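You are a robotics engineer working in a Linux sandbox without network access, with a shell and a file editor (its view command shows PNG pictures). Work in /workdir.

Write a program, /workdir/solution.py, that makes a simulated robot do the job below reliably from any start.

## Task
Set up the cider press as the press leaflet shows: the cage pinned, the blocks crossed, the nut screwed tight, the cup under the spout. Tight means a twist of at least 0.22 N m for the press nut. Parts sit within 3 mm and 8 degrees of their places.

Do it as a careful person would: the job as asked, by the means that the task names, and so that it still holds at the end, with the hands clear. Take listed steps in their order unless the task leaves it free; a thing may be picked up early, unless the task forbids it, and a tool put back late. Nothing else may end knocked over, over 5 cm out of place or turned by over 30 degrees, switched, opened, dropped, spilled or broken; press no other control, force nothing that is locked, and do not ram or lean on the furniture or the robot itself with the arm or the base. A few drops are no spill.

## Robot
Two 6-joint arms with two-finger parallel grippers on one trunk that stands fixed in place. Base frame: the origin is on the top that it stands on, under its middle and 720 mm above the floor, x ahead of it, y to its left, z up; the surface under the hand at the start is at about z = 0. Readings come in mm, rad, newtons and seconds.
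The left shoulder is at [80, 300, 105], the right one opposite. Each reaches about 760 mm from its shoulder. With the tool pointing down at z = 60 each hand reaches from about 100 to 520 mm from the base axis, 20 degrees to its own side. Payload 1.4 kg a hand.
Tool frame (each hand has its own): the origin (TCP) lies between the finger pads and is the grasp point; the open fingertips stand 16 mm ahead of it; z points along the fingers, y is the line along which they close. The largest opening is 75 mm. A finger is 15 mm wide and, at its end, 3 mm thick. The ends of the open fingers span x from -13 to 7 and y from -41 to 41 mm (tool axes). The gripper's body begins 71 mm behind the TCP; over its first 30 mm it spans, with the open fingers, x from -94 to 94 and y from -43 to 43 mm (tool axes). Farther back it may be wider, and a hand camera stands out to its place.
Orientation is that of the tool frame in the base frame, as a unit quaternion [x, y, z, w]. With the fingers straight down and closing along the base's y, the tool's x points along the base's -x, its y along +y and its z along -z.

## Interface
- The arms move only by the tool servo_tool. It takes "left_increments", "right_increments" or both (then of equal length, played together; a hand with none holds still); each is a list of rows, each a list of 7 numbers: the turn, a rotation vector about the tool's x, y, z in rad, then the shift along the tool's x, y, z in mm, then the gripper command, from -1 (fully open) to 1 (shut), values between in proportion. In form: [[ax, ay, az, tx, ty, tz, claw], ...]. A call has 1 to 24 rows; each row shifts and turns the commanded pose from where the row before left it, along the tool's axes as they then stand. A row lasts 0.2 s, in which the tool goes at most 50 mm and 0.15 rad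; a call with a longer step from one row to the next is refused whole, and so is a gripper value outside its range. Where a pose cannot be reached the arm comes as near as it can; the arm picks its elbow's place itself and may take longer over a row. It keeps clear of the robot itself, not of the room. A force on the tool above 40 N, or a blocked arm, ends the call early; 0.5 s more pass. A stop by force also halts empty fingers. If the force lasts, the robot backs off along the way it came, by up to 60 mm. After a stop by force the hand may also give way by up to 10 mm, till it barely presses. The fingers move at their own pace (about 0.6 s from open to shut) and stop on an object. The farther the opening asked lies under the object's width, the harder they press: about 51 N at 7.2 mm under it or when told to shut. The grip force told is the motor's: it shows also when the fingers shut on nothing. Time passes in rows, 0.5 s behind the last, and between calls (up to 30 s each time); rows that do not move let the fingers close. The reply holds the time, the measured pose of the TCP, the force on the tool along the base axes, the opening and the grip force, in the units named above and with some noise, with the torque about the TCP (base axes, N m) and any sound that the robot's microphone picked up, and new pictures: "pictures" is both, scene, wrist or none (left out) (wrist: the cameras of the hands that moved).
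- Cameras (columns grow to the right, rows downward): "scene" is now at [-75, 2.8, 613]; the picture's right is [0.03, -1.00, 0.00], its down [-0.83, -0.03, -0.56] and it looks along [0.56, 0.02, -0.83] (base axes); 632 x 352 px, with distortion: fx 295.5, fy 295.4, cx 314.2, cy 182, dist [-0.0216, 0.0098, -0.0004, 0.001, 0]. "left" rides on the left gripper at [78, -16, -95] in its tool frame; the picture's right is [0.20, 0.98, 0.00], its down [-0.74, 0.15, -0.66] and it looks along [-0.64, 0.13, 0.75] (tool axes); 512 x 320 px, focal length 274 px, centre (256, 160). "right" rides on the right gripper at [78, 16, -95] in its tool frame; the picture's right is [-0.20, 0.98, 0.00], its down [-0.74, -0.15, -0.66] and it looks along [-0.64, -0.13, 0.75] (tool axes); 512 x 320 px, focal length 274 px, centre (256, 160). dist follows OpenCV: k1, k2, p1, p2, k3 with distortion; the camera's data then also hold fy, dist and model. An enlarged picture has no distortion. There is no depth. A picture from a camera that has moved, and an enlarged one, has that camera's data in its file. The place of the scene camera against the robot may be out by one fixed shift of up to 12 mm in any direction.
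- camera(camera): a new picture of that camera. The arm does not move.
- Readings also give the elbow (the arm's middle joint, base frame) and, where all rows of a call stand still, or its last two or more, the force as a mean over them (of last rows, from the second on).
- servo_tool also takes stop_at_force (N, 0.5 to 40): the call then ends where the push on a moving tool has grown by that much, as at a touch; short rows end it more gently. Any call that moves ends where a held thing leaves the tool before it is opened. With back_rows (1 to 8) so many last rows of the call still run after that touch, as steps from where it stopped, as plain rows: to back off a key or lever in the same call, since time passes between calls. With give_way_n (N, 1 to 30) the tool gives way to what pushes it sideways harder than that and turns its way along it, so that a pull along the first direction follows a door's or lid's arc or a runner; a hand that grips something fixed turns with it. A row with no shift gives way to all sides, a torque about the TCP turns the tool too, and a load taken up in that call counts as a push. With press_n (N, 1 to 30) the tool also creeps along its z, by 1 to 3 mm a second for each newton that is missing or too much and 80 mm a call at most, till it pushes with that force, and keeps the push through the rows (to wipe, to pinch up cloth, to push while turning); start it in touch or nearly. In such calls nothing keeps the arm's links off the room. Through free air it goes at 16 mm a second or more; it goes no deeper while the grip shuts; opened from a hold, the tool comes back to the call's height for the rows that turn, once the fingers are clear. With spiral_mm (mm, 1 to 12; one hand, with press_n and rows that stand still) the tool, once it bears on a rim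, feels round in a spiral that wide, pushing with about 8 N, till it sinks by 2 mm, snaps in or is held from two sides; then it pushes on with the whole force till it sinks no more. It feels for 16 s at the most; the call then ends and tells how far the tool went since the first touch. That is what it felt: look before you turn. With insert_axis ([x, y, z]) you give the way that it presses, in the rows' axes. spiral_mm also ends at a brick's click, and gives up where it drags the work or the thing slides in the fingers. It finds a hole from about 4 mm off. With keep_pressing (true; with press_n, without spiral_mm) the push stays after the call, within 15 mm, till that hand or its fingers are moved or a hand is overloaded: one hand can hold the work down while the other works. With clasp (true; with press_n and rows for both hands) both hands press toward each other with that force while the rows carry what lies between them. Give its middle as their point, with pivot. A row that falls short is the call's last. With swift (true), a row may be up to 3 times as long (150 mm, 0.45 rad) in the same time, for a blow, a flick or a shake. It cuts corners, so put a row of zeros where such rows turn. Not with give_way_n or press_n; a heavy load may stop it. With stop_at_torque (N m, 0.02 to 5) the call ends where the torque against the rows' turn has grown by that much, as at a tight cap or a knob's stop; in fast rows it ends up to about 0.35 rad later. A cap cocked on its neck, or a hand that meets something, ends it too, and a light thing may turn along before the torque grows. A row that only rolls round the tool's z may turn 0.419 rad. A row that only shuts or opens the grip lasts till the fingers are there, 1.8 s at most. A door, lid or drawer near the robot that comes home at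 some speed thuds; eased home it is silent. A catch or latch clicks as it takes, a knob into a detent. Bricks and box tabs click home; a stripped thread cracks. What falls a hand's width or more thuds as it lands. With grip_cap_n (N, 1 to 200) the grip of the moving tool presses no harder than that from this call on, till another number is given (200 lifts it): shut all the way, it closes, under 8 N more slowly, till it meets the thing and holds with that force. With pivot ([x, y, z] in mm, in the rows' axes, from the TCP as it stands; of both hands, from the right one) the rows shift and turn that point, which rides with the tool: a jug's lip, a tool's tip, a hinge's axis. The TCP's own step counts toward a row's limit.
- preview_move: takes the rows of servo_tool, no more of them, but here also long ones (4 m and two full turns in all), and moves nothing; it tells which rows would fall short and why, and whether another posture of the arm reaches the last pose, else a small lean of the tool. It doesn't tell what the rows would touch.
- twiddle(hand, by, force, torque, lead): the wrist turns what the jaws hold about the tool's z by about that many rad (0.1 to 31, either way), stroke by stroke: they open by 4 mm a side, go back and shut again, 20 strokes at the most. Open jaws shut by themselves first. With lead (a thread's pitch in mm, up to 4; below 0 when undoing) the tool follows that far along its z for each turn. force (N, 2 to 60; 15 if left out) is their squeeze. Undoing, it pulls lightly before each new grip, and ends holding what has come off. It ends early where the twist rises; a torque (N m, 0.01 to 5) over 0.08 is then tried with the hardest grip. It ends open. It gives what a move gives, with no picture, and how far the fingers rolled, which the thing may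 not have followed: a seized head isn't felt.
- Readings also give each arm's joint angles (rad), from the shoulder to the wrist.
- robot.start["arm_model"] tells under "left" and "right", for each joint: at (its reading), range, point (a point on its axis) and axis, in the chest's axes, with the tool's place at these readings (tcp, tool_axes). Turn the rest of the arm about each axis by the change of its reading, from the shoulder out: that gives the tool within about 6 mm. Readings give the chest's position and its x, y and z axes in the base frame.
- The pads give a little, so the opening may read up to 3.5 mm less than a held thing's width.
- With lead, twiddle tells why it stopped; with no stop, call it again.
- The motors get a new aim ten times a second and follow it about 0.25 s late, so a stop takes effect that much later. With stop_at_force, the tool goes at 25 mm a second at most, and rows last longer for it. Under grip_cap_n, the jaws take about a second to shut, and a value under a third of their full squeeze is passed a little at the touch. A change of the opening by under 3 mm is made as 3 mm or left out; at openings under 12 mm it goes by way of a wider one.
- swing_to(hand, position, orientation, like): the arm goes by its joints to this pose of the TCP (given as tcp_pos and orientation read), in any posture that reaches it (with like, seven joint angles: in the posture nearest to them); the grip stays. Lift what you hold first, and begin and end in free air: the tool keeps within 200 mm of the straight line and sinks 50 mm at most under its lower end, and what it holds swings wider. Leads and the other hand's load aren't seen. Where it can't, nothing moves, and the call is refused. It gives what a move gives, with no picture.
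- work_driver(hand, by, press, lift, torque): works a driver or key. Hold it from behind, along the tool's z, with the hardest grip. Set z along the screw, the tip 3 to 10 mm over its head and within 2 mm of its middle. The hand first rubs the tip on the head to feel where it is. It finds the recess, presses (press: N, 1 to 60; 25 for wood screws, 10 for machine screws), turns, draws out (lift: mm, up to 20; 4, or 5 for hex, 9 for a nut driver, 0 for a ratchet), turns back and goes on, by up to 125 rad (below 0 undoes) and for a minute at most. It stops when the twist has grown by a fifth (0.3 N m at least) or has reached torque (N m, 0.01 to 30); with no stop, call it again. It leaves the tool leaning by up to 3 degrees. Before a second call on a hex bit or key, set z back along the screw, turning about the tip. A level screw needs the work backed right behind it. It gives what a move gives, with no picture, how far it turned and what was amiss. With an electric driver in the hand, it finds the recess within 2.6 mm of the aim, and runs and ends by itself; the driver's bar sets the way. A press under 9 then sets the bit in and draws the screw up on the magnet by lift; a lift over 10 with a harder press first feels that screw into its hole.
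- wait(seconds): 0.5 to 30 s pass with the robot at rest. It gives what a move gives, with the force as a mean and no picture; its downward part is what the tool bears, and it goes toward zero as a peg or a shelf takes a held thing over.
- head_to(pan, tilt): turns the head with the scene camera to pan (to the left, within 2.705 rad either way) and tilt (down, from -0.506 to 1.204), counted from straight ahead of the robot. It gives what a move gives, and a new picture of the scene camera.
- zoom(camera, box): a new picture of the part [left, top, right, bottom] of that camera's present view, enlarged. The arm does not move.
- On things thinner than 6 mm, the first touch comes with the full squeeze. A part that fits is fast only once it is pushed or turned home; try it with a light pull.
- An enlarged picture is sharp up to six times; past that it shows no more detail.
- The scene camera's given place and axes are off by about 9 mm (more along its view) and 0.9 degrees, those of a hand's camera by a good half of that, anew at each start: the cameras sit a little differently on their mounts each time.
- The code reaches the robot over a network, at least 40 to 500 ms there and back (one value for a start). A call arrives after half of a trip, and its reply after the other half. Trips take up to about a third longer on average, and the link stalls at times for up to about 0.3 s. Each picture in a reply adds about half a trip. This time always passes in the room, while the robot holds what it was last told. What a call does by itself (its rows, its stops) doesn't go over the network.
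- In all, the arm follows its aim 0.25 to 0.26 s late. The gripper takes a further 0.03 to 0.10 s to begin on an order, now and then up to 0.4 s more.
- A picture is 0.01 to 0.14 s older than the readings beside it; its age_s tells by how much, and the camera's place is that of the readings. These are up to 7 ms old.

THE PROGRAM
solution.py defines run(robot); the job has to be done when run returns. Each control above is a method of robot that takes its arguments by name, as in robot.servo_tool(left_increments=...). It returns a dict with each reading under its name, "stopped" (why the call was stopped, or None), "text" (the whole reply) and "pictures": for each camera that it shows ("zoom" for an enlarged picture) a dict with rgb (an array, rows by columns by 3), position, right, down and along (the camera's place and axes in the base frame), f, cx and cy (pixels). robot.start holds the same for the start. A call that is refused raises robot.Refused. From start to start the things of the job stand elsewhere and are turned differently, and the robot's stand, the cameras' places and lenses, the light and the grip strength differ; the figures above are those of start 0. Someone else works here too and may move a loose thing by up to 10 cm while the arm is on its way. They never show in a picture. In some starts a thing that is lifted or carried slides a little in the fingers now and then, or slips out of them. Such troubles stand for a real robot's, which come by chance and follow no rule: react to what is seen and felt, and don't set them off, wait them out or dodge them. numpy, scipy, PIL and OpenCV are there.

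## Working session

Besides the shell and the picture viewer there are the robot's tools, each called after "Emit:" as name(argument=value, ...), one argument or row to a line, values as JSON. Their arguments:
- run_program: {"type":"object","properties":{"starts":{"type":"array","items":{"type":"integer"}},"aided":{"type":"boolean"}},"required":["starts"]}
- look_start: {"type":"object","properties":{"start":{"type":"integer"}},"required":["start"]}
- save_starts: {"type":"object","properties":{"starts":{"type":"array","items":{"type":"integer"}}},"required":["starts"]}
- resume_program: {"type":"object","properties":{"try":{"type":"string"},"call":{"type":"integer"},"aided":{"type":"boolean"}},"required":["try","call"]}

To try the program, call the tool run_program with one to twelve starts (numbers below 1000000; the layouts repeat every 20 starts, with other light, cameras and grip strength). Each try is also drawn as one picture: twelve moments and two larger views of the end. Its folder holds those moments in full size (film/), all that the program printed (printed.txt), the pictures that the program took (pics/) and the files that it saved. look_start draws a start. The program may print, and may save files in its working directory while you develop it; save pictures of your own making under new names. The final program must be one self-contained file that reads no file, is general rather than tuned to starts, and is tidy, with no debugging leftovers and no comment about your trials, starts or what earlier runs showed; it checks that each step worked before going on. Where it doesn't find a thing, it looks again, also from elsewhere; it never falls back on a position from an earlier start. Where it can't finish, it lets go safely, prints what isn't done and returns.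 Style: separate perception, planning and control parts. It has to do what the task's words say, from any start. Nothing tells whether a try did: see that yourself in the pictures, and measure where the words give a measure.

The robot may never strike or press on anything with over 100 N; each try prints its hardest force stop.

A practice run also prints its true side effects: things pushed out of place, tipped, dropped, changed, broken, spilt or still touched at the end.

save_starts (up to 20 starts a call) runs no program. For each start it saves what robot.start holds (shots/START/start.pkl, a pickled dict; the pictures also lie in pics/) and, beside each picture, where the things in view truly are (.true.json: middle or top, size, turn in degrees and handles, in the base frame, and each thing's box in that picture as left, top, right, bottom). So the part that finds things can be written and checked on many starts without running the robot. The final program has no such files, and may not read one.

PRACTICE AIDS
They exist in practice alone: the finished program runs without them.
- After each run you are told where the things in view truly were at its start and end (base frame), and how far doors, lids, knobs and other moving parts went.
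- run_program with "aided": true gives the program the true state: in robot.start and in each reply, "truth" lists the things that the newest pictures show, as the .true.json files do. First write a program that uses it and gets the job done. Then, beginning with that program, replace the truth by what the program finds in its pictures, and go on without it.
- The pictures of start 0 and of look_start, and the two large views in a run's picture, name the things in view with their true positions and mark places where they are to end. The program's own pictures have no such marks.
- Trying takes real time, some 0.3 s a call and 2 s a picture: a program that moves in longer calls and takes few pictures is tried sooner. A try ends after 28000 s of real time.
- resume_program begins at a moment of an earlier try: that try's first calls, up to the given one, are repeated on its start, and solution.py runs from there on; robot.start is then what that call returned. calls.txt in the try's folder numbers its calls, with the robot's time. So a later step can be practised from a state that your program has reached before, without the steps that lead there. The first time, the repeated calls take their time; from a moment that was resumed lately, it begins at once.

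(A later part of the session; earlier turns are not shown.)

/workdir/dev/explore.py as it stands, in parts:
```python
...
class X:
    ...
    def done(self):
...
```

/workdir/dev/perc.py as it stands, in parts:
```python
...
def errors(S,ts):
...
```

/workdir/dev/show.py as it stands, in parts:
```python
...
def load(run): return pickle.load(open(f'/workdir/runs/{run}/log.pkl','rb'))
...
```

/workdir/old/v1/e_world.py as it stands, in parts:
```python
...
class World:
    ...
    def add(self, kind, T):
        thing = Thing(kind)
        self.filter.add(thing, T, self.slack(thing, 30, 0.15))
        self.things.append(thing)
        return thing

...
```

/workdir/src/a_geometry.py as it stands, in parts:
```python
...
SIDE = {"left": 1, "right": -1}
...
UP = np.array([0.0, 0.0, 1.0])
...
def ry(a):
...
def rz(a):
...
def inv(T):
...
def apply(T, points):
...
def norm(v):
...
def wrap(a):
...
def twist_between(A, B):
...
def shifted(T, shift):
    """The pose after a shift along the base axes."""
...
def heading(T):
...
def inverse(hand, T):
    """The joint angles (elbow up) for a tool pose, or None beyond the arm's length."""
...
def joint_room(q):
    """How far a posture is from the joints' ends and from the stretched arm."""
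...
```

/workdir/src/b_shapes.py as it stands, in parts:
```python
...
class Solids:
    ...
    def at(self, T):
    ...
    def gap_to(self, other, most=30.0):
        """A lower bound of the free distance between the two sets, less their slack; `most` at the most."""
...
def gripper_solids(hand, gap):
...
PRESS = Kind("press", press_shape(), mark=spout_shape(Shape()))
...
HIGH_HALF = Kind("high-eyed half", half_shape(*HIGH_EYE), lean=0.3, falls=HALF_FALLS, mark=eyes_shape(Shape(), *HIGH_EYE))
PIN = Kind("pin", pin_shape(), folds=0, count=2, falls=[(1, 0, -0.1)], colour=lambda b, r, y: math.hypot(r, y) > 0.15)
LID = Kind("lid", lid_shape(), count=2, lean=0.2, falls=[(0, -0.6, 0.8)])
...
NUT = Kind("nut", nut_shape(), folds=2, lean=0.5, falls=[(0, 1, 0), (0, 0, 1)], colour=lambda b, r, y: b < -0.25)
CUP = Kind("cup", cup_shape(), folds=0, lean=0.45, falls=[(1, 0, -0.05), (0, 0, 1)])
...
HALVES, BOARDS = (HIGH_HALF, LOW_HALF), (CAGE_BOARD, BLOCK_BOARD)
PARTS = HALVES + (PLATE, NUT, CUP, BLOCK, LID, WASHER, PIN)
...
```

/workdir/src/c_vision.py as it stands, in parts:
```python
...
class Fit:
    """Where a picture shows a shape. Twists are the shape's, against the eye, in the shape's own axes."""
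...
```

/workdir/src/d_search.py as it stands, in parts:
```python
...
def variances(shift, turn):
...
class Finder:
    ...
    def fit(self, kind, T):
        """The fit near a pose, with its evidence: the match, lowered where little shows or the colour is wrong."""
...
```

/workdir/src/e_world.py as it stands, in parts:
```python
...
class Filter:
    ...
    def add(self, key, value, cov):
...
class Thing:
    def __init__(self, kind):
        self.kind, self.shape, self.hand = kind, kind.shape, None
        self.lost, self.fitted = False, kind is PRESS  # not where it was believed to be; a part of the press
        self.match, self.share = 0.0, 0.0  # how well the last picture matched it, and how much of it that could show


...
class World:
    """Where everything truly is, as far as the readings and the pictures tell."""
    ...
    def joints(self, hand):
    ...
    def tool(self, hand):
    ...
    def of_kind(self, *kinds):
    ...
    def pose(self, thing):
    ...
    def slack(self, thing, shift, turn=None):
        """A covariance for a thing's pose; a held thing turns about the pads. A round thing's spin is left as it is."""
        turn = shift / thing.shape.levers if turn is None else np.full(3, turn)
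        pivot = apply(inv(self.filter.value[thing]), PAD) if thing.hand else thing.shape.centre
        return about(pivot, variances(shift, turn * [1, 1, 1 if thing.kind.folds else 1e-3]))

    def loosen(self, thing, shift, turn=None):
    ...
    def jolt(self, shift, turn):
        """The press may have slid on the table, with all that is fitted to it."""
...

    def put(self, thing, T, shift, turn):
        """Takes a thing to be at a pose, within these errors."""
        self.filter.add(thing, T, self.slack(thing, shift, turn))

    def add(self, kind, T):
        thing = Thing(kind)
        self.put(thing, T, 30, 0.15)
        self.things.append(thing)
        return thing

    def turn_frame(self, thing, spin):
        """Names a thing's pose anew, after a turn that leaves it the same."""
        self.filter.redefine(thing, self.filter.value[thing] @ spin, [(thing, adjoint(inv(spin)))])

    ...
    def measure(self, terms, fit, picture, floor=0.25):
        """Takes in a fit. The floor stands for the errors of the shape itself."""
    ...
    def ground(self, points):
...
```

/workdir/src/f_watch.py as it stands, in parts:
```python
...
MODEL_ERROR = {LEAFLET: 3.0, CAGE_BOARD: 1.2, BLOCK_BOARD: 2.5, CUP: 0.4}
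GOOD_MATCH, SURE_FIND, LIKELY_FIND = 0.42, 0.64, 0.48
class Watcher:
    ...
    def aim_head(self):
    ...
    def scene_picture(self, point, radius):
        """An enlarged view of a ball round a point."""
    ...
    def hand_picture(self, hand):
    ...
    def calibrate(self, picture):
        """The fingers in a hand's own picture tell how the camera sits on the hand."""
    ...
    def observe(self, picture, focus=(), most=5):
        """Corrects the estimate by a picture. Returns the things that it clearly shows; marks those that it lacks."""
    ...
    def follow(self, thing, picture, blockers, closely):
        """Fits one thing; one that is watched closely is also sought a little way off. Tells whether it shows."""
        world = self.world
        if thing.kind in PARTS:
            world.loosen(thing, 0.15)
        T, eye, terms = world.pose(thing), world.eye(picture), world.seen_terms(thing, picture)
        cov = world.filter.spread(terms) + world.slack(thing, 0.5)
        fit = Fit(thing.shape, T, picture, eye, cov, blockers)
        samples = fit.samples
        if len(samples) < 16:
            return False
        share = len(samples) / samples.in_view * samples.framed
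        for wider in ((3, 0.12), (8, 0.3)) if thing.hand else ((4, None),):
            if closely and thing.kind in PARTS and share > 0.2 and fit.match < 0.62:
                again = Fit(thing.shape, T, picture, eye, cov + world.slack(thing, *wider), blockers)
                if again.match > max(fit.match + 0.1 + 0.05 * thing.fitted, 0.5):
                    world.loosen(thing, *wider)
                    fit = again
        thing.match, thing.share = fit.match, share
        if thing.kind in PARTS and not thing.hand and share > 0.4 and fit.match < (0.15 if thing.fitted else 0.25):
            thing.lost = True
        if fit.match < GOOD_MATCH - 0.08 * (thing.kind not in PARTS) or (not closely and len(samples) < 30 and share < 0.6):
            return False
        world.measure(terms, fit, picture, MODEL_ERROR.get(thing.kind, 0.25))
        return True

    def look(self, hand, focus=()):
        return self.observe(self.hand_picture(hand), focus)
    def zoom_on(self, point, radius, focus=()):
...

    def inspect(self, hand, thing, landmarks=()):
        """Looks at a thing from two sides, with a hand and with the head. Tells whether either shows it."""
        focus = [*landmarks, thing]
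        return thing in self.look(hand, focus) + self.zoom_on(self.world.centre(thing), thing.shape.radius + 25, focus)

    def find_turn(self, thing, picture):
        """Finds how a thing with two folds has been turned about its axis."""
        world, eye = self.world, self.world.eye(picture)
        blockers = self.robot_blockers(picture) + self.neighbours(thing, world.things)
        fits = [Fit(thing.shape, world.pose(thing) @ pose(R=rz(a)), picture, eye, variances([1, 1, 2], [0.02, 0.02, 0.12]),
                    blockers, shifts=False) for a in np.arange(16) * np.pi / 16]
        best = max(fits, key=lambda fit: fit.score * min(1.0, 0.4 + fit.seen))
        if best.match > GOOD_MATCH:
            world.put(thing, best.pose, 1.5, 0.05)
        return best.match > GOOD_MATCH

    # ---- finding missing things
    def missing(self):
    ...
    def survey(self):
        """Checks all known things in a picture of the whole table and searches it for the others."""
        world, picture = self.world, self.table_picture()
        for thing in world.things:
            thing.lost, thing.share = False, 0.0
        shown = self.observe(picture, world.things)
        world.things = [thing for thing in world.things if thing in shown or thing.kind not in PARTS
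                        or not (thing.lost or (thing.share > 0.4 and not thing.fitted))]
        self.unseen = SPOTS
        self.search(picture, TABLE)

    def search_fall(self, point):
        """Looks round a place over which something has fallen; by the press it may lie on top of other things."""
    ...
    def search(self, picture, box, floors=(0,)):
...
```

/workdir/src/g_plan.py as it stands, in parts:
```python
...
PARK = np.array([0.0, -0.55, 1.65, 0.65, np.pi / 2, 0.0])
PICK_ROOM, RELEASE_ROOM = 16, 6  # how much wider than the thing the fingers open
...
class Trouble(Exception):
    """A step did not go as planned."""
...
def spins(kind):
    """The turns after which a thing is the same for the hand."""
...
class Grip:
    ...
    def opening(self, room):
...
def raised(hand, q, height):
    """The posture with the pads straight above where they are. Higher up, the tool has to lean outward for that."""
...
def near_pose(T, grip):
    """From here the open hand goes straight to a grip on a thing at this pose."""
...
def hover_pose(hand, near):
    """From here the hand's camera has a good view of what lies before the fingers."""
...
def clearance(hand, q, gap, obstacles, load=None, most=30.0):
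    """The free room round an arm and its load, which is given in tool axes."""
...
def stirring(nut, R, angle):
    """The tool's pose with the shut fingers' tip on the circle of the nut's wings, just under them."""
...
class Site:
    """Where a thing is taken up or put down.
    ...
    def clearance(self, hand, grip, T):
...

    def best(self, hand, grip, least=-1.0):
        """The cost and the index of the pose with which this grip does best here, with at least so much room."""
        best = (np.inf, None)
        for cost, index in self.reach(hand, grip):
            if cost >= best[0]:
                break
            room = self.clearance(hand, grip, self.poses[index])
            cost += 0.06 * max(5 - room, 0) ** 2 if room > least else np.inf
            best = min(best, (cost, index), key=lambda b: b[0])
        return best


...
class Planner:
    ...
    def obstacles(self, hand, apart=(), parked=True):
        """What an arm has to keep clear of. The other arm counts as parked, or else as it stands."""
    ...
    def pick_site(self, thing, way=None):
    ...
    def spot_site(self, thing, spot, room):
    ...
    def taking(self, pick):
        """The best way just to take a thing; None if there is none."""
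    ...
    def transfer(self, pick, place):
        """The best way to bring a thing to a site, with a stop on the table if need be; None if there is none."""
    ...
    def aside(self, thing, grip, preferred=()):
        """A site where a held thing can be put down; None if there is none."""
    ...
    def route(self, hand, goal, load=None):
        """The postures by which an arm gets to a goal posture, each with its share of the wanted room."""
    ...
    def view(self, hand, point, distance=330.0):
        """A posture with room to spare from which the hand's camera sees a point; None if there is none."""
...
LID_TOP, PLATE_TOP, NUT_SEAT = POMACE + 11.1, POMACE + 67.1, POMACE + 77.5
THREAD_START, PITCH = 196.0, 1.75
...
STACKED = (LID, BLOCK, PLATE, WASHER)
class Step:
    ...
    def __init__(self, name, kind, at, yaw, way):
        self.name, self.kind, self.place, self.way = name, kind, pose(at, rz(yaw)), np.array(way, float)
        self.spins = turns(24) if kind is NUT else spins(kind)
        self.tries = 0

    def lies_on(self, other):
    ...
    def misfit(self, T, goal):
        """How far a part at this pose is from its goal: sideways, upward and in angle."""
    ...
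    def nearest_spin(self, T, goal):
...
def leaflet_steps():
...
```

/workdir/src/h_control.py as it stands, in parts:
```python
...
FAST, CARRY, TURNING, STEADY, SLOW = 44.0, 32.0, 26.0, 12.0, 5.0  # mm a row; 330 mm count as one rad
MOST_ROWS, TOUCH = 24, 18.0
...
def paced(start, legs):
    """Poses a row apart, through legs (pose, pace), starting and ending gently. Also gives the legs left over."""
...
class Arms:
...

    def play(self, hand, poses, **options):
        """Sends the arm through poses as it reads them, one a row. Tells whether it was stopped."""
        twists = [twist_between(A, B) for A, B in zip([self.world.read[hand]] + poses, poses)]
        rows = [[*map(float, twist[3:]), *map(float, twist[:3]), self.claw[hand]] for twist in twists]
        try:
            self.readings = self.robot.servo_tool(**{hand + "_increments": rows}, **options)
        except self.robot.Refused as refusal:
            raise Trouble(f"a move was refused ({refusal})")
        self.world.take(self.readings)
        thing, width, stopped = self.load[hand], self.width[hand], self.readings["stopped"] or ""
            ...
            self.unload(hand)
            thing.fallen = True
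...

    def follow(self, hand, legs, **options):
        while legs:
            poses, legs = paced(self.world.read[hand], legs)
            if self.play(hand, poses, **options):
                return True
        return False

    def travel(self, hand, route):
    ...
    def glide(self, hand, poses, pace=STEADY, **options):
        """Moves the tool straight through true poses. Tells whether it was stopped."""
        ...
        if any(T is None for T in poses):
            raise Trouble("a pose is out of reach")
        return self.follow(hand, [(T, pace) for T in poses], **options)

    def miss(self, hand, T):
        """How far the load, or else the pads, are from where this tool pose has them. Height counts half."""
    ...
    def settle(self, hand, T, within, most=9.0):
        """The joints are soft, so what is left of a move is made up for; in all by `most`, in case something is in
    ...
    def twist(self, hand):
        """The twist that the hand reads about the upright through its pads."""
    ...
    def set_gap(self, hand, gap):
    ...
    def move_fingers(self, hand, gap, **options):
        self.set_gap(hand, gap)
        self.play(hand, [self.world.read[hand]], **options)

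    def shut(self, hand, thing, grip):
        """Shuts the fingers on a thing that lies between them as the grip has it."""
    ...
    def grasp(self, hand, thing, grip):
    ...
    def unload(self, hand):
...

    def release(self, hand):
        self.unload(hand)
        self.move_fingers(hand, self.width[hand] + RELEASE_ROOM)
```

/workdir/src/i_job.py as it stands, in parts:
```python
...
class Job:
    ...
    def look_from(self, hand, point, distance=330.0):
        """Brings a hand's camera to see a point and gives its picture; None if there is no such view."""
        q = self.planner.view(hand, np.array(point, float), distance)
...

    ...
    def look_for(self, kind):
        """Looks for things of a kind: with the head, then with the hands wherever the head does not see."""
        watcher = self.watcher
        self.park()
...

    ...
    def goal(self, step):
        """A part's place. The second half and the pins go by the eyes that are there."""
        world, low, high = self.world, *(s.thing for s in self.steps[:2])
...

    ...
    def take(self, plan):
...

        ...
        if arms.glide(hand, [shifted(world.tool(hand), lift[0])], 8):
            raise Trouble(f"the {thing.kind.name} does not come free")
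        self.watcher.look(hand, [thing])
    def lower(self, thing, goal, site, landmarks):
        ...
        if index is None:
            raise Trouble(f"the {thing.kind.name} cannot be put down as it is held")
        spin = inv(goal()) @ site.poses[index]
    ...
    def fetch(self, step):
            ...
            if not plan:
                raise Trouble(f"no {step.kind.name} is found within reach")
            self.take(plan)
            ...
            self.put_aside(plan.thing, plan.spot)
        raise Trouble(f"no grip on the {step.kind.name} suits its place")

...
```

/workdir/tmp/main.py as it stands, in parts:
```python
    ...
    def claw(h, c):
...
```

```bash
cd /workdir && python3 - <<'E'
import re
def sub(f,a,b,n=1):
    s=open(f).read(); assert s.count(a)>=1,(f,a); open(f,'w').write(s.replace(a,b) if n==0 else s.replace(a,b,n))
f='src/h_control.py'
sub(f,'''    def play(self, hand, poses, **options):
        """Sends the arm through poses as it reads them, one a row. Tells whether it was stopped."""
        twists = [twist_between(A, B) for A, B in zip([self.world.read[hand]] + poses, poses)]
''','''    def play(self, hand, poses, **options):
        """Sends the arm from the first pose through the others, one a row. Tells whether it was stopped."""
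        twists = [twist_between(A, B) for A, B in zip(poses, poses[1:])]
''')
sub(f,'''        while legs:
            poses, legs = paced(self.world.read[hand], legs)
            if self.play(hand, poses, **options):
                return True
        return False
''','''        """Moves the tool through legs (pose as the arm reads it, pace). Tells whether it was stopped."""
        poses = [self.world.read[hand]]
        while legs:
            start = poses[-1]
            poses, legs = paced(start, legs)
            if self.play(hand, [start] + poses, **options):
                return True
        return False
''')
sub(f,"self.play(hand, [self.world.read[hand]], **options)","self.play(hand, [self.world.read[hand]] * 2, **options)")
sub(f,'''    def release(self, hand):
        self.unload(hand)
        self.move_fingers(hand, self.width[hand] + RELEASE_ROOM)
''','''    def release(self, hand, gap):
        self.unload(hand)
        self.move_fingers(hand, gap)
''')
f='src/g_plan.py'
sub(f,'''    def best(self, hand, grip, least=-1.0):''','''    def opening(self, hand, grip, T):
        """How far the fingers can open here to let go."""
        for room in (PICK_ROOM, 11):
            fingers = gripper_solids(hand, grip.opening(room))
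            if all(fingers.at(spot).gap_to(self.obstacles[hand], 4) > 2 for spot in (T @ grip.tool, near_pose(T, grip))):
                return grip.opening(room)
        return grip.opening(RELEASE_ROOM)

    def best(self, hand, grip, least=-1.0):''')
sub(f,"        self.tries = 0\n","        self.tries, self.passed = 0, False\n")
f='src/e_world.py'
sub(f,'''        self.lost, self.fitted = False, kind is PRESS  # not where it was believed to be; a part of the press
        self.match, self.share = 0.0, 0.0  # how well the last picture matched it, and how much of it that could show
''','''        self.lost, self.fallen = False, False  # not where it was believed to be; slipped out of the fingers
        self.fitted, self.threaded = kind is PRESS, False  # a part of the press; on the spindle's thread
        self.share, self.misses = 0.0, 0  # how much of it the last picture could show; pictures in a row that lacked it
''')
sub(f,"turn = shift / thing.shape.levers if turn is None else np.full(3, turn)","turn = shift / thing.shape.levers if turn is None else np.ones(3) * turn")
sub(f,'''        """Names a thing's pose anew, after a turn that leaves it the same."""''','''        """Names a thing's pose anew, after a known turn or one that leaves it the same."""''')
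sub(f,'''    def put(self, thing, T, shift, turn):
        """Takes a thing to be at a pose, within these errors."""
        self.filter.add(thing, T, self.slack(thing, shift, turn))

''','')
sub(f,"self.put(thing, T, 30, 0.15)","self.filter.add(thing, T, self.slack(thing, 30, 0.15))")
f='src/f_watch.py'
sub(f,'''        thing.match, thing.share = fit.match, share
        if thing.kind in PARTS and not thing.hand and share > 0.4 and fit.match < (0.15 if thing.fitted else 0.25):
            thing.lost = True
''','''        thing.share = share
        if share > 0.3 and fit.match < 0.25:
            thing.misses += 1
            if thing.kind in PARTS and not (thing.hand or thing.threaded):
                thing.lost |= share > 0.4 and (fit.match < 0.15 or not thing.fitted)
''')
sub(f,'''        world.measure(terms, fit, picture, MODEL_ERROR.get(thing.kind, 0.25))
        return True
''','''        world.measure(terms, fit, picture, MODEL_ERROR.get(thing.kind, 0.25))
        thing.misses = 0
        return True
''')
sub(f,'''    def inspect(self, hand, thing, landmarks=()):
        """Looks at a thing from two sides, with a hand and with the head. Tells whether either shows it."""
''','''    def sees(self, hand, thing):
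        """Tells whether a hand's camera shows a thing where it is believed to be, or else the head's."""
        return thing in self.look(hand, [thing]) or thing in self.zoom_on(self.world.centre(thing), thing.shape.radius + 25, [thing])

    def inspect(self, hand, thing, landmarks=()):
        """Looks at a thing from two sides, with a hand and with the head. Tells whether either shows it."""
''')
sub(f,'''        fits = [Fit(thing.shape, world.pose(thing) @ pose(R=rz(a)), picture, eye, variances([1, 1, 2], [0.02, 0.02, 0.12]),
                    blockers, shifts=False) for a in np.arange(16) * np.pi / 16]
        best = max(fits, key=lambda fit: fit.score * min(1.0, 0.4 + fit.seen))
        if best.match > GOOD_MATCH:
            world.put(thing, best.pose, 1.5, 0.05)
        return best.match > GOOD_MATCH
''','''        T = world.pose(thing)
        fits = [Fit(thing.shape, T @ pose(R=rz(a)), picture, eye, variances([1.5, 1.5, 2], [0.02, 0.02, 0.12]),
                    blockers, shifts=False) for a in np.arange(16) * np.pi / 16]
        best = max(fits, key=lambda fit: fit.score * min(1.0, 0.4 + fit.seen))
        if best.match > GOOD_MATCH:
            world.turn_frame(thing, pose(R=rz(heading(inv(T) @ best.pose))))
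            world.loosen(thing, 0.2, [0, 0, 0.06])
        return best.match > GOOD_MATCH
''')
sub(f,'''        world.things = [thing for thing in world.things if thing in shown or thing.kind not in PARTS
                        or not (thing.lost or (thing.share > 0.4 and not thing.fitted))]
''','''        gone = [thing for thing in world.of_kind(*PARTS) if thing.lost or (thing.share > 0.4 and not thing.fitted)]
        gone += [press for press in world.of_kind(PRESS) if press.misses > 2]
        world.things = [thing for thing in world.things if thing in shown or thing.hand or thing not in gone]
''')
E
cat > src/i_skills.py <<'E'


# ======================================================================================
# Control: taking, putting and screwing, guided by the pictures
# ======================================================================================

REST = 0.3 * UP  # where a thing is let go, against its place
SEATED_TWIST, TIGHT_TWIST = 0.25, 0.48  # N m; the readings hold up to about 0.15 of the joints' own friction


class Skills:
    def __init__(self, world, watcher, planner, arms):
        self.world, self.watcher, self.planner, self.arms = world, watcher, planner, arms
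        self.origin = []  # the place on the table that the load came from, if it did

    # ---- getting about

    def go(self, hand, q):
        other = next(h for h in SIDE if h != hand)
        for mover, goal in ((other, PARK), (hand, q)):
            if abs(self.world.joints(mover) - goal).max() > (0.12 if goal is PARK else 0.01):
                self.arms.travel(mover, self.planner.route(mover, goal, self.arms.load[mover]))

    def go_to(self, hand, T):
        q = inverse(hand, T)
        if joint_room(q) < 0:
            raise Trouble("a pose is out of reach")
        self.go(hand, q)

    def park(self):
        self.go("left", PARK)

    def unfold(self):
        """From the start, both arms go up and back, out of the head's view."""
        world, arms = self.world, self.arms
        for hand in SIDE:
            arms.follow(hand, [(shifted(world.read[hand], 70 * UP) @ pose(R=ry(-0.45)), FAST)])
            arms.travel(hand, [(world.joints(hand) + (PARK - world.joints(hand)) * n / 12, 1.0) for n in range(1, 13)])

    def withdraw(self, hand):
        """Takes a hand up from whatever it is at."""
        world, arms = self.world, self.arms
        if abs(world.joints(hand) - PARK).max() > 0.12:
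            if not arms.load[hand] and arms.claw[hand] == 1 and world.gap[hand] > 3:
                arms.move_fingers(hand, world.gap[hand] + 10)
            arms.travel(hand, [(raised(hand, world.joints(hand), height), 0.2) for height in (20, 40)])

    def look_from(self, hand, point, distance=330.0):
        """Brings a hand's camera to see a point and gives its picture; None if there is no such view."""
        q = self.planner.view(hand, np.array(point, float), distance)
        if q is not None:
            self.go(hand, q)
            return self.watcher.hand_picture(hand)

    def fail(self, hand, tool, why):
        """Gives up a move; the planner then prefers other poses of the tool."""
        self.planner.shunned.append((hand, tool))
        raise Trouble(why)

    # ---- taking

    def reach_for(self, hand, thing, grip, hover=True):
        """Brings the open fingers round a thing, looking on the way."""
        world, arms, name = self.world, self.arms, thing.kind.name
        planned = world.pose(thing)

        def check_place():
            if thing.lost or norm((world.pose(thing) - planned)[:3, 3]) > 14:
                raise Trouble(f"the {name} is not where it was")

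        arms.set_gap(hand, grip.opening(PICK_ROOM))
        if hover:
            self.go_to(hand, hover_pose(hand, near_pose(planned, grip)))
            self.watcher.look(hand, [thing])
            check_place()
            arms.glide(hand, [near_pose(world.pose(thing), grip)])
        else:
            self.go_to(hand, near_pose(planned, grip))
        shown = self.watcher.sees(hand, thing)
        check_place()
        T = world.pose(thing)
        if not shown:
            self.fail(hand, T @ grip.tool, f"the {name} does not show before the fingers")
        if self.planner.pick_site(thing, [10 * UP]).clearance(hand, grip, T) < -3.5:
            raise Trouble(f"there is no room for the fingers at the {name}")
        arrived = arms.settle(hand, near_pose(T, grip), 2.0, 25)
        if not arrived or arms.glide(hand, [T @ grip.tool], SLOW, stop_at_force=TOUCH) or not arms.settle(hand, T @ grip.tool, 1.1):
            self.fail(hand, T @ grip.tool, f"the fingers did not get to the {name}")

    def take(self, plan):
        world, arms, hand, thing = self.world, self.arms, plan.hand, plan.thing
        world.turn_frame(thing, plan.spin)
        self.reach_for(hand, thing, plan.grip)
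        self.origin = [] if thing.fitted else [world.pose(thing)]
        self.planner.shunned.append((hand, world.tool(hand)))
        arms.grasp(hand, thing, plan.grip)
        self.planner.shunned.pop()
        way = [shifted(world.tool(hand), shift) for shift in reversed(plan.way)]
        if arms.glide(hand, way, 8, stop_at_force=30 if thing.fitted else None) or norm((world.tool(hand) - way[-1])[:3, 3]) > 16:
            raise Trouble(f"the {thing.kind.name} does not come free")
        self.watcher.look(hand, [thing])

    # ---- putting

    def align(self, site, target, within, most):
        """Looks and corrects until the load is at a target, which moves with the estimate. Tells whether it got there."""
        thing, hand = site.thing, site.thing.hand
        for _ in range(3):
            self.watcher.inspect(hand, thing, site.landmarks)
            small = self.arms.miss(hand, target()) < within + 1.2
            if not self.arms.settle(hand, target(), within, most):
                return False
            if small:
                break
        return True

    def lower(self, site, surely=True):
        """Carries the load along a site's way until it is down. Where it meets something it backs out and tries again;
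        if it need not go surely to its place, it stays where it meets the ground."""
        world, arms, thing, hand = self.world, self.arms, site.thing, site.thing.hand
        index = site.best(hand, arms.grip(hand), -3.5)[1]
        if index is None:
            raise Trouble(f"the {thing.kind.name} cannot be put down as it is held")

        def target(shift):
            return shifted(site.goal() @ site.spins[index], shift) @ arms.grip(hand).tool

        way = [*site.way, REST]
        if arms.miss(hand, target(way[0])) > 12:
            self.go_to(hand, target(way[0]))
        for _ in range(3):
            world.loosen(thing, 1.0, 0.03)
            for n, shift in enumerate(way):
                stopped = n > 0 and arms.glide(hand, [target(shift)], SLOW, stop_at_force=TOUCH)
                precise = n > 0 and norm((shift - way[-1])[:2]) < 14 and (n < 2 or shift[2] < 15)
                if stopped or not self.align(site, functools.partial(target, shift), 0.7 if precise else 1.6, 9 if n else 30):
                    break
                if surely and n < len(way) - 1:
                    self.check_load(site, site.goal() @ site.spins[index])
            else:
                return
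            if not surely and n == len(way) - 1:
                return
            world.jolt(0.5, 0.005)
            arms.glide(hand, [target(shift) for shift in way[max(n - 1, 0)::-1]], 8)
        self.fail(hand, target(REST), f"the {thing.kind.name} does not go into its place")

    def check_load(self, site, T):
        thing, hand = site.thing, site.thing.hand
        for mark in site.landmarks:
            if mark.lost or (mark.kind is PRESS and mark.misses > 1):
                raise Trouble(f"the {mark.kind.name} is not where it was")
        if thing.misses > 3 or site.clearance(hand, self.arms.grip(hand), T) < -4.5:
            raise Trouble(f"the {thing.kind.name} has slid in the fingers")

    def let_go(self, site):
        world, arms, thing, hand = self.world, self.arms, site.thing, site.thing.hand
        grip, T = arms.grip(hand), world.pose(thing)
        arms.release(hand, site.opening(hand, grip, T))
        thing.fitted = bool(site.landmarks) and thing.kind is not CUP
        arms.glide(hand, [near_pose(T, grip), hover_pose(hand, near_pose(T, grip))], 9)
        return self.watcher.inspect(hand, thing, site.landmarks)

    def put(self, site, surely=True):
        """Puts the load down at a site. Tells whether it shows there afterwards."""
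        self.lower(site, surely)
        return self.let_go(site)

    def set_down(self, thing):
        """Puts the load back where it came from, or else on a free spot."""
        site = self.planner.aside(thing, self.arms.grip(thing.hand), self.origin)
        self.origin = []
        if not site:
            raise Trouble(f"there is no spot for the {thing.kind.name}")
        self.put(site, surely=False)

    # ---- screwing

    def note_turn(self, nut, angle, doubt):
        """Takes in that the nut has been turned clockwise."""
        self.world.turn_frame(nut, pose([0, 0, -PITCH * angle / (2 * np.pi)], rz(-angle)))
        self.world.loosen(nut, 0.2 + 0.06 * angle, [0.005, 0.005, doubt])
        self.world.jolt(0.4, 0.01)

    def stir(self, nut, angle, landmarks):
        """Runs the loose nut down its thread: one fingertip goes round and pushes a wing."""
        world, arms, (hand, R) = self.world, self.arms, self.planner.stir(nut)
        arms.set_gap(hand, 0)
        self.go_to(hand, shifted(stirring(world.pose(nut), R, heading(world.pose(nut)) + np.pi / 2), 28 * UP))
        self.watcher.inspect(hand, nut, landmarks)
        T = world.pose(nut)
        circle = [shifted(stirring(T, R, heading(T) + np.pi / 2 - a), -UP * PITCH * a / (2 * np.pi))
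                  for a in np.linspace(0, angle + 1.3, round(6 * angle) + 8)]
        arms.settle(hand, shifted(circle[0], 28 * UP), 1.5, 25)
        if arms.glide(hand, circle[:1], SLOW, stop_at_force=TOUCH) or not arms.settle(hand, circle[0], 1.5):
            raise Trouble("the fingertip did not get between the nut's wings")
        nut.threaded = True
        self.note_turn(nut, angle, 0.3)
        if arms.glide(hand, circle[1:] + circle[-2:-5:-1], 9):
            raise Trouble("the fingertip was stopped on its way round")
        above = shifted(circle[-4], 26 * UP)
        arms.glide(hand, [above, hover_pose(hand, above)], 9)
        self.watcher.find_turn(nut, self.watcher.hand_picture(hand))
        self.watcher.inspect(hand, nut, landmarks)

    def stroke(self, nut):
        """Turns the nut by its hub as far as the arm goes, and tightens it once it seats. Tells whether it is tight."""
        world, arms, (hand, grip, spin, angle) = self.world, self.arms, self.planner.stroke(nut)
        world.turn_frame(nut, spin)
        self.reach_for(hand, nut, grip, hover=False)
        arms.shut(hand, nut, grip)
        nut.threaded, first = True, world.tool(hand)

        def turned():
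            return -wrap(heading(world.tool(hand) @ inv(first)) + angle / 2) + angle / 2

        def turn(by, pace, **options):
            axis, T = pose(world.pose(nut)[:3, 3]), world.tool(hand)
            arc = [axis @ pose([0, 0, -PITCH * a / (2 * np.pi)], rz(-a)) @ inv(axis) @ T for a in np.linspace(0, by, round(8 * by) + 2)]
            return arms.glide(hand, arc[1:], pace, **options)

        if turn(angle, TURNING, stop_at_torque=SEATED_TWIST) or arms.twist(hand) > SEATED_TWIST:
            for _ in range(25):
                if arms.twist(hand) > TIGHT_TWIST or turned() > angle + 0.05:
                    break
                turn(0.03, SLOW)
        tight = arms.twist(hand) > TIGHT_TWIST
        self.note_turn(nut, turned(), 0.05)
        arms.move_fingers(hand, grip.opening(PICK_ROOM))
        arms.glide(hand, [shifted(world.tool(hand), 28 * UP)], 9)
        return tight
E
git mv 2>/dev/null; rm src/i_job.py; cat > src/j_job.py <<'E'


# ======================================================================================
# The job
# ======================================================================================

MOST_TRIES, MOST_TROUBLES, MOST_NUT_MOVES = 7, 16, 24


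class Job:
    def __init__(self, robot):
        self.world = World(robot.start)
        self.watcher, self.planner, self.arms = Watcher(robot, self.world), Planner(self.world), Arms(robot, self.world)
        self.skills = Skills(self.world, self.watcher, self.planner, self.arms)
        self.steps, self.tight = leaflet_steps(), False

    # ---- finding things

    def begin(self):
        """Finds the things with the head; then each hand's camera looks at them, which ties the arms to the head."""
        world, watcher = self.world, self.watcher
        self.skills.unfold()
        watcher.aim_head()
        watcher.survey()
        for hand in SIDE:
            own = [world.centre(t) for t in world.of_kind(*PARTS) if (world.centre(t)[1] > 0) == (hand == "left")]
            views = [(np.median(own, axis=0), 370)] if own else []
            for point, distance in views + [(world.centre(press), 330) for press in world.of_kind(PRESS)]:
                picture = self.skills.look_from(hand, point, distance)
                if picture:
                    watcher.calibrate(picture)
                    watcher.observe(picture, most=10)

    def look_for(self, kind):
        """Looks for things of a kind: with the head, then with the hands wherever the head does not see."""
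        watcher, tried = self.watcher, []
        self.skills.park()
        watcher.survey()
        for press in self.world.of_kind(PRESS) if kind in watcher.missing() else ():
            watcher.search_fall(self.world.centre(press))
        while kind in watcher.missing() and len(tried) < 12:
            spots = np.array([p for p in watcher.unseen if all(norm(p - other) > 90 for other in tried)])
            if not len(spots):
                return
            point = spots[(np.linalg.norm(spots[:, None] - spots, axis=-1) < 110).sum(1).argmax()]
            tried.append(point)
            picture = self.skills.look_from("left" if point[1] > 0 else "right", point)
            if picture:
                watcher.observe(picture)
                watcher.search(picture, (point[:2] - 150, point[:2] + 150))

    def review(self):
        """With the arms out of the way, looks closely at the press and at all that is in place."""
        self.skills.park()
        things = [self.press()] + [thing for thing in map(self.occupant, self.steps) if thing]
        self.watcher.zoom_on(apply(self.world.pose(self.press()), [-30, 0, 110]), 130, things)

    # ---- what is where

    def press(self):
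        if not self.world.of_kind(PRESS):
            raise Trouble("the press is not found")
        return self.world.of_kind(PRESS)[0]

    def goal(self, step):
        """A part's place. The second half and the pins go by the eyes that are there."""
        world, T = self.world, self.world.pose(self.press()) @ step.place
        if step.kind is HIGH_HALF and (low := self.occupant(self.steps[0])):
            return pose([*world.pose(low)[:2, 3], T[2, 3]], rz(heading(world.pose(low)) + np.pi))
        if step.kind is PIN and all(halves := [self.occupant(s) for s in self.steps[:2]]):
            eyes = [apply(world.pose(half), [side * step.place[0, 3], 0, 56]) for half, side in zip(halves, (1, -1))]
            return pose([*(0.35 * eyes[0] + 0.65 * eyes[1])[:2], T[2, 3]], T[:3, :3])
        return T

    def occupant(self, step):
        """The thing that is at a step's place, well or badly; None if there is none."""
        goal = self.world.pose(self.press()) @ step.place
        for thing in self.world.of_kind(step.kind):
            sideways, upward, angle = step.misfit(self.world.pose(thing), goal)
            if not (thing.lost or thing.hand) and sideways < 16 and -14 < upward < 32 and angle < 0.6:
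                return thing

    def in_place(self, step):
        """Tells whether a step is done. A part that has just been put down is held to closer limits than the task's."""
        thing = self.occupant(step)
        if not thing or step.kind is NUT:
            return bool(thing) and self.tight
        sideways, upward, angle = step.misfit(self.world.pose(thing), self.goal(step))
        share = 1.0 if step.passed else min(0.45 + 0.15 * step.tries, 0.95)
        step.passed = sideways < 3 * share and abs(upward) < 3 and angle < 0.135 * share
        return step.passed

    def locked(self, step):
        """The pins hold the cage, and the nut holds the stack."""
        holders = [s for s in self.steps if s.kind is (PIN if step.kind in HALVES else NUT if step.kind in STACKED else None)]
        return bool(holders) and all(map(self.occupant, holders))

    def next_step(self):
        return next((step for step in self.steps if not self.in_place(step) and not self.locked(step)), None)

    def way(self, step):
        return step.way @ self.goal(step)[:3, :3].T

    def landmarks(self, step):
        halves = [self.occupant(s) for s in self.steps[:2] if step.kind in HALVES + (PIN, LID) and s is not step]
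        return [self.press(), *filter(None, halves)]

    def site(self, step, thing, way=None, turned=None):
        return Site(self.planner, thing, lambda: self.goal(step), self.way(step) if way is None else way, RELEASE_ROOM,
                    turned or step.spins, self.landmarks(step))

    # ---- doing a step

    def plan(self, step):
        """The best way to bring a part to a step's place. One that lies on the press comes first."""
        world, planner, there = self.world, self.planner, self.occupant(step)
        placed = [self.occupant(s) for s in self.steps]
        loose = [thing for thing in world.of_kind(step.kind) if not thing.lost and thing not in placed]
        picks = [planner.pick_site(there, self.way(step))] if there else map(planner.pick_site, loose)
        plans = filter(None, (planner.transfer(pick, self.site(step, pick.thing)) for pick in picks))
        axis = world.pose(self.press())[:2, 3]
        return min(plans, key=lambda plan: plan.cost - 10 * (norm(world.centre(plan.thing)[:2] - axis) < 105), default=None)

    def bring(self, step):
        """Takes a part, anew from a spot on the table if no one grip will do, and puts it in its place."""
        world, skills = self.world, self.skills
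        for _ in range(3):
            plan = self.plan(step)
            if not plan:
                self.look_for(step.kind)
                for thing in world.of_kind(step.kind):
                    centre = world.centre(thing)
                    if not thing.fitted and (picture := skills.look_from("left" if centre[1] > 0 else "right", centre, 280)):
                        self.watcher.observe(picture, [thing])
                plan = self.plan(step)
            if not plan:
                raise Trouble(f"no {step.kind.name} is found within reach")
            skills.take(plan)
            if plan.spot is None:
                return skills.put(self.site(step, plan.thing))
            skills.put(self.planner.spot_site(plan.thing, plan.spot, RELEASE_ROOM), surely=False)
        raise Trouble(f"no grip on the {step.kind.name} suits its place")

    def take_up(self, thing, way):
        plan = self.planner.taking(self.planner.pick_site(thing, way))
        if not plan:
            raise Trouble(f"the fingers cannot get at the {thing.kind.name}")
        self.skills.take(plan)

    def adjust(self, step, thing):
        """Lifts a part a little and puts it right."""
        self.take_up(thing, [3 * UP])
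        return self.skills.put(self.site(step, thing, [3 * UP], [step.nearest_spin(self.world.pose(thing), self.goal(step))]))

    def screw(self, step, nut):
        """Runs the nut down till about a turn is left, and does the rest in a grip, which does not push the press."""
        def turns_left():
            return ((inv(self.world.pose(self.press())) @ self.world.pose(nut))[2, 3] - NUT_SEAT) / PITCH

        if nut.misses:
            self.skills.park()
            self.watcher.find_turn(nut, self.watcher.scene_picture(self.world.centre(nut), 65))
        for _ in range(MOST_NUT_MOVES):
            if turns_left() > 1.9:
                self.skills.stir(nut, 2 * np.pi * min(turns_left() - 1.1, 3.0), self.landmarks(step))
            elif self.skills.stroke(nut):
                self.tight = True
                return
        raise Trouble("the nut does not seat")

    def do(self, step):
        thing = self.occupant(step)
        sideways, upward, angle = step.misfit(self.world.pose(thing), self.goal(step)) if thing else (np.inf,) * 3
        if step.kind is NUT and thing and (thing.threaded or (sideways < 3 and upward < 3 and angle < 0.12)):
            return self.screw(step, thing)
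        for other in reversed(self.steps):
            if other.lies_on(step) and (cover := self.occupant(other)):
                self.take_up(cover, self.way(other))
                self.skills.set_down(cover)
        near = sideways < 8 and abs(upward) < 3 and step.kind not in (PIN, NUT)
        if not (self.adjust(step, thing) if near else self.bring(step)):
            raise Trouble(f"{step.name} does not show in its place")

    def recover(self):
        """Gets the hands free and clear, and looks at everything anew."""
        world, skills, watcher = self.world, self.skills, self.watcher
        for hand in SIDE:
            skills.withdraw(hand)
            if self.arms.load[hand]:
                skills.set_down(self.arms.load[hand])
        skills.park()
        world.jolt(1.0, 0.02)
        for thing in [thing for thing in world.things if thing.fallen]:
            world.things.remove(thing)
            watcher.fallen.add(thing.kind)
            watcher.search_fall(world.centre(thing))
        watcher.survey()

    def advance(self):
        """Does the first step that is not done. Tells whether there is more to do."""
        if not self.world.of_kind(PRESS):
            self.look_for(PRESS)
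        step = self.next_step()
        if not step or step.kind is NUT:
            self.review()
            step = self.next_step()
        if not step or step.tries == MOST_TRIES:
            return False
        step.tries += 1
        self.do(step)
        return True

    def leave(self):
        """Lets go of whatever is still held, as low as the hand gets, and takes the hands clear."""
        for hand in SIDE:
            if self.arms.load[hand]:
                thing = self.arms.load[hand]
                drop = apply(self.world.pose(thing), thing.shape.hull)[:, 2].min()
                self.arms.glide(hand, [shifted(self.world.tool(hand), -drop * UP)], SLOW, stop_at_force=8)
                self.arms.release(hand, self.arms.width[hand] + PICK_ROOM)
                self.skills.withdraw(hand)
        self.skills.park()

    def report(self):
        found = self.world.of_kind(PRESS)
        left = [step.name for step in self.steps if not (found and self.in_place(step))]
        print("Not done: " + ", ".join(left) + "." if left else "The press is set up.")

    def run(self):
        action, troubles = self.begin, 0
        while action and troubles < MOST_TROUBLES:
            try:
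                action = None if action() is False else self.advance
            except Trouble as trouble:
                print(f"Trouble: {trouble}.")
                action, troubles = self.recover, troubles + 1
        try:
            self.leave()
        except Trouble as trouble:
            print(f"Trouble: {trouble}.")
        self.report()


def run(robot):
    Job(robot).run()
E
cat tmp/layouts.txt | grep -E "^--|press nut|thrust plate|washer|cup|cider" | awk '{printf "%s ", $0; if ($1=="--") printf ""; } /washer/ {print ""}' | sed -E 's/\[[0-9.]+, [0-9.]+, [0-9.]+\] (-?[0-9]+)\.0 ([0-9]+) \[[^]]*\]/\1 t\2/g; s/\.0//g; s/  +/ /g' | cut -c1-260 | head -24
```

```text
-- 0 press nut [482, -119, 13] -110 t0 tasting cup [504, 74, 19] -32 t0 thrust plate [396, -284, 23] 2 t0 thrust washer [133, 113, 5] 117 t0 
-- 1 cider press [280, -155, 104] -90 t0 press nut [549, -174, 13] 91 t0 tasting cup [430, 134, 29] -21 t0 thrust plate [447, -343, 23] 3 t0 thrust washer [161, 85, 5] -124 t0 
-- 2 press nut [465, -460, 23] -88 t0 tasting cup [530, 14, 19] -16 t0 thrust plate [569, -169, 6] -74 t0 thrust washer [254, 371, 15] -173 t0 
-- 3 press nut [170, -445, 13] -126 t0 tasting cup [513, 109, 19] 5 t0 thrust plate [462, -167, 6] -90 t0 thrust washer [259, -6, 5] -48 t0 
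-- 4 press nut [454, -471, 23] -90 t0 tasting cup [494, -8, 19] 1 t0 thrust plate [450, -336, 23] 0 t0 thrust washer [517, 144, 5] 104 t0 
-- 5 cider press [280, -155, 104] -90 t0 press nut [491, -164, 13] -74 t0 tasting cup [554, 108, 19] 111 t0 thrust plate [466, -321, 23] 0 t0 thrust washer [179, 271, 5] 107 t0 
-- 6 press nut [461, -443, 23] -92 t0 tasting cup [131, 170, 19] 155 t0 thrust plate [478, -78, 6] -178 t0 thrust washer [495, 89, 5] -152 t0 
-- 7 press nut [471, -456, 23] -90 t0 tasting cup [451, 7, 19] -98 t0 thrust plate [543, -104, 6] -79 t0 thrust washer [270, -10, 5] 45 t0 
-- 8 cider press [280, -155, 104] -90 t0 press nut [449, -480, 23] -90 t0 tasting cup [154, 112, 19] 125 t0 thrust plate [444, -346, 23] 0 t0 thrust washer [180, 272, 14] -155 t34 
-- 9 press nut [471, -456, 23] -90 t0 tasting cup [489, -129, 19] -131 t0 thrust plate [466, -321, 23] 0 t0 thrust washer [518, 26, 5] -1 t0 
-- 10 press nut [471, -456, 23] -90 t0 tasting cup [430, 397, 29] 29 t0 thrust plate [547, -133, 6] -150 t0 thrust washer [546, 29, 5] -62 t0 
-- 11 press nut [471, -406, 23] -90 t0 tasting cup [467, 66, 19] 41 t0 thrust plate [526, -91, 6] -48 t0 thrust washer [176, 125, 5] 83 t0 
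-- 12 press nut [451, -485, 23] -91 t0 tasting cup [181, 159, 19] 125 t0 thrust plate [506, -151, 6] -118 t0 thrust washer [229, 313, 15] 87 t0 
-- 13 press nut [451, -466, 23] -90 t0 tasting cup [521, 212, 19] -151 t0 thrust plate [527, -152, 6] 48 t0 thrust washer [443, 126, 13] -167 t28 
-- 14 press nut [456, -470, 23] -89 t0 tasting cup [529, 73, 19] 142 t0 thrust plate [570, -149, 6] -25 t0 thrust washer [224, 314, 15] -152 t0 
-- 15 cider press [280, -155, 104] -90 t0 press nut [462, -471, 23] -88 t0 tasting cup [458, 116, 19] -126 t0 thrust plate [543, -165, 6] -167 t0 thrust washer [203, 332, 15] 59 t0 
-- 16 press nut [447, -443, 23] -97 t0 tasting cup [530, 232, 19] 64 t0 thrust plate [456, -242, 16] -12 t12 thrust washer [137, 121, 5] -97 t0 
-- 17 press nut [457, -464, 23] -88 t0 tasting cup [162, 129, 19] 85 t0 thrust plate [448, -329, 23] 2 t0 thrust washer [441, 18, 5] 58 t0 
-- 18 press nut [471, -456, 23] -90 t0 tasting cup [465, -96, 19] 158 t0 thrust plate [466, -321, 23] 0 t0 thrust washer [586, 23, 5] -12 t0 
-- 19 cider press [280, -155, 104] -90 t0 press nut [434, -511, 23] -99 t0 tasting cup [512, 199, 19] -163 t0 thrust plate [538, -144, 6] -73 t0 thrust washer [287, 393, 15] 79 t0 
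```

```bash
cd /workdir && grep -n "KINDS" -A16 dev/dims.py | head -40; awk '/^--/{printf "\n%s: ",$2; next} {n=$1" "$2; c[n]++; printf "%s|", substr($1,1,4) substr($2,1,2)}' tmp/layouts.txt | cut -c1-170 | sed -n '1,21p'; python3 - <<'E'
import pickle,numpy as np
for s in (0,1,4,6,7,8,9,10,11,12,13,14):
    L=pickle.load(open(f'/workdir/tmp/lay{s}.pkl','rb')); print(s,len(L),[ (n[:5],T[:3,3].round().astype(int).tolist(), int(np.degrees(np.arctan2(T[1,0],T[0,0])))) for n,T in L if n in('press','leaflet','block board')])
E
```

```text
65:KINDS = {'low-eyed cage half': ('low', (0, 33, 42.5), -90), 'high-eyed cage half': ('high', (0, 33, 42.5), -90), 'locking pin': ('pin', (0, 0, 35), 0), 'half-moon lid': ('lid', (0, 31.7, 15.5), 0),
66-         'pressing block': ('block', (0, 0, 11), 0), 'thrust plate': ('plate', (0, 0, 6), 90), 'thrust washer': ('washer', (0, 0, 5), 0), 'tasting cup': ('cup', (0, 0, 19), 0), 'press nut': ('nut', (0, 0, 13), 0)}
67-def truth_pose(t):
68:    k, c, a = KINDS[t['name']]
69-    if k == 'low': a = 90
70-    R = rz(np.radians(t['yaw'] + a)); return k, pose(np.array(t['centre']) - R @ c, R)

0: cagebo|halfli|halfli|highca|lockpi|lockpi|low-ca|presle|presnu|presbl|presbl|presbl|presbl|tastcu|thrupl|thruwa|
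1: cagebo|cidepr|halfli|halfli|highca|lockpi|lockpi|low-ca|presnu|presbl|presbl|presbl|presbl|tastcu|thrupl|thruwa|
2: blocbo|cagebo|halfli|halfli|highca|lockpi|lockpi|low-ca|presnu|presbl|presbl|presbl|presbl|tastcu|thrupl|thruwa|
3: blocbo|cagebo|halfli|halfli|highca|lockpi|lockpi|low-ca|presnu|presbl|presbl|presbl|presbl|tastcu|thrupl|thruwa|
4: blocbo|cagebo|halfli|halfli|highca|lockpi|lockpi|low-ca|presnu|presbl|presbl|presbl|presbl|tastcu|thrupl|thruwa|
5: blocbo|cagebo|cidepr|halfli|halfli|highca|lockpi|lockpi|low-ca|presnu|presbl|presbl|presbl|tastcu|thrupl|thruwa|
6: blocbo|cagebo|halfli|halfli|highca|lockpi|lockpi|low-ca|presnu|presbl|presbl|presbl|presbl|tastcu|thrupl|thruwa|
7: blocbo|cagebo|halfli|halfli|highca|lockpi|lockpi|low-ca|presnu|presbl|presbl|presbl|presbl|tastcu|thrupl|thruwa|
8: cagebo|cidepr|halfli|halfli|highca|lockpi|lockpi|low-ca|presnu|presbl|presbl|presbl|presbl|tastcu|thrupl|thruwa|
9: blocbo|cagebo|halfli|halfli|highca|lockpi|lockpi|low-ca|presnu|presbl|presbl|presbl|presbl|tastcu|thrupl|thruwa|
10: blocbo|cagebo|halfli|halfli|highca|lockpi|lockpi|low-ca|presnu|presbl|presbl|presbl|presbl|tastcu|thrupl|thruwa|
11: blocbo|cagebo|halfli|halfli|highca|lockpi|lockpi|low-ca|presnu|presbl|presbl|presbl|presbl|tastcu|thrupl|thruwa|
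12: blocbo|cagebo|halfli|halfli|highca|lockpi|lockpi|low-ca|presnu|presbl|presbl|presbl|presbl|tastcu|thrupl|thruwa|
13: blocbo|cagebo|halfli|halfli|highca|lockpi|lockpi|low-ca|presnu|presbl|presbl|presbl|presbl|tastcu|thrupl|thruwa|
14: blocbo|cagebo|halfli|halfli|highca|lockpi|lockpi|low-ca|presnu|presbl|presbl|presbl|presbl|tastcu|thrupl|thruwa|
15: blocbo|cagebo|cidepr|halfli|highca|lockpi|lockpi|low-ca|presnu|presbl|presbl|presbl|presbl|tastcu|thrupl|thruwa|
16: blocbo|cagebo|halfli|halfli|highca|lockpi|lockpi|low-ca|presnu|presbl|presbl|presbl|presbl|tastcu|thrupl|thruwa|
17: blocbo|cagebo|halfli|halfli|highca|lockpi|lockpi|low-ca|presnu|presbl|presbl|presbl|presbl|tastcu|thrupl|thruwa|
18: blocbo|cagebo|halfli|halfli|highca|lockpi|lockpi|low-ca|presnu|presbl|presbl|presbl|presbl|tastcu|thrupl|thruwa|
19: cagebo|cidepr|halfli|halfli|highca|lockpi|lockpi|low-ca|presnu|presbl|presbl|presbl|presbl|tastcu|thrupl|thruwa|
0 18 [('press', [248, -105, 0], 0), ('leafl', [551, -393, 0], 0), ('block', [291, -372, 0], 1)]
1 18 [('press', [284, -143, 0], 0), ('leafl', [590, -427, 0], 0), ('block', [335, -420, 0], 3)]
4 18 [('press', [310, -156, 0], 0), ('leafl', [623, -420, 0], -1), ('block', [353, -420, 0], -1)]
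6 18 [('press', [286, -113, 0], 0), ('leafl', [589, -400, 0], 0), ('block', [339, -397, 0], -2)]
7 17 [('press', [278, -141, 0], 0), ('leafl', [585, -422, 0], -1), ('block', [340, -391, 0], 0)]
8 18 [('press', [299, -153, 0], 0), ('leafl', [604, -425, 0], 0), ('block', [334, -429, 0], -1)]
9 17 [('press', [295, -156, 0], 0), ('leafl', [594, -443, 0], 0)]
10 18 [('press', [297, -155, 0], 0), ('leafl', [603, -438, 0], 0), ('block', [362, -405, 0], 0)]
11 18 [('press', [288, -118, 0], 0), ('leafl', [604, -403, 0], 0), ('block', [349, -369, 0], 0)]
12 18 [('press', [277, -168, 0], 0), ('leafl', [580, -456, 0], 0), ('block', [336, -422, 0], 0)]
13 17 [('press', [296, -138, 0], 0), ('leafl', [599, -424, 0], 0), ('block', [338, -397, 0], 0)]
14 18 [('press', [298, -167, 0], 0), ('leafl', [596, -459, 0], -1), ('block', [339, -433, 0], 0)]
```

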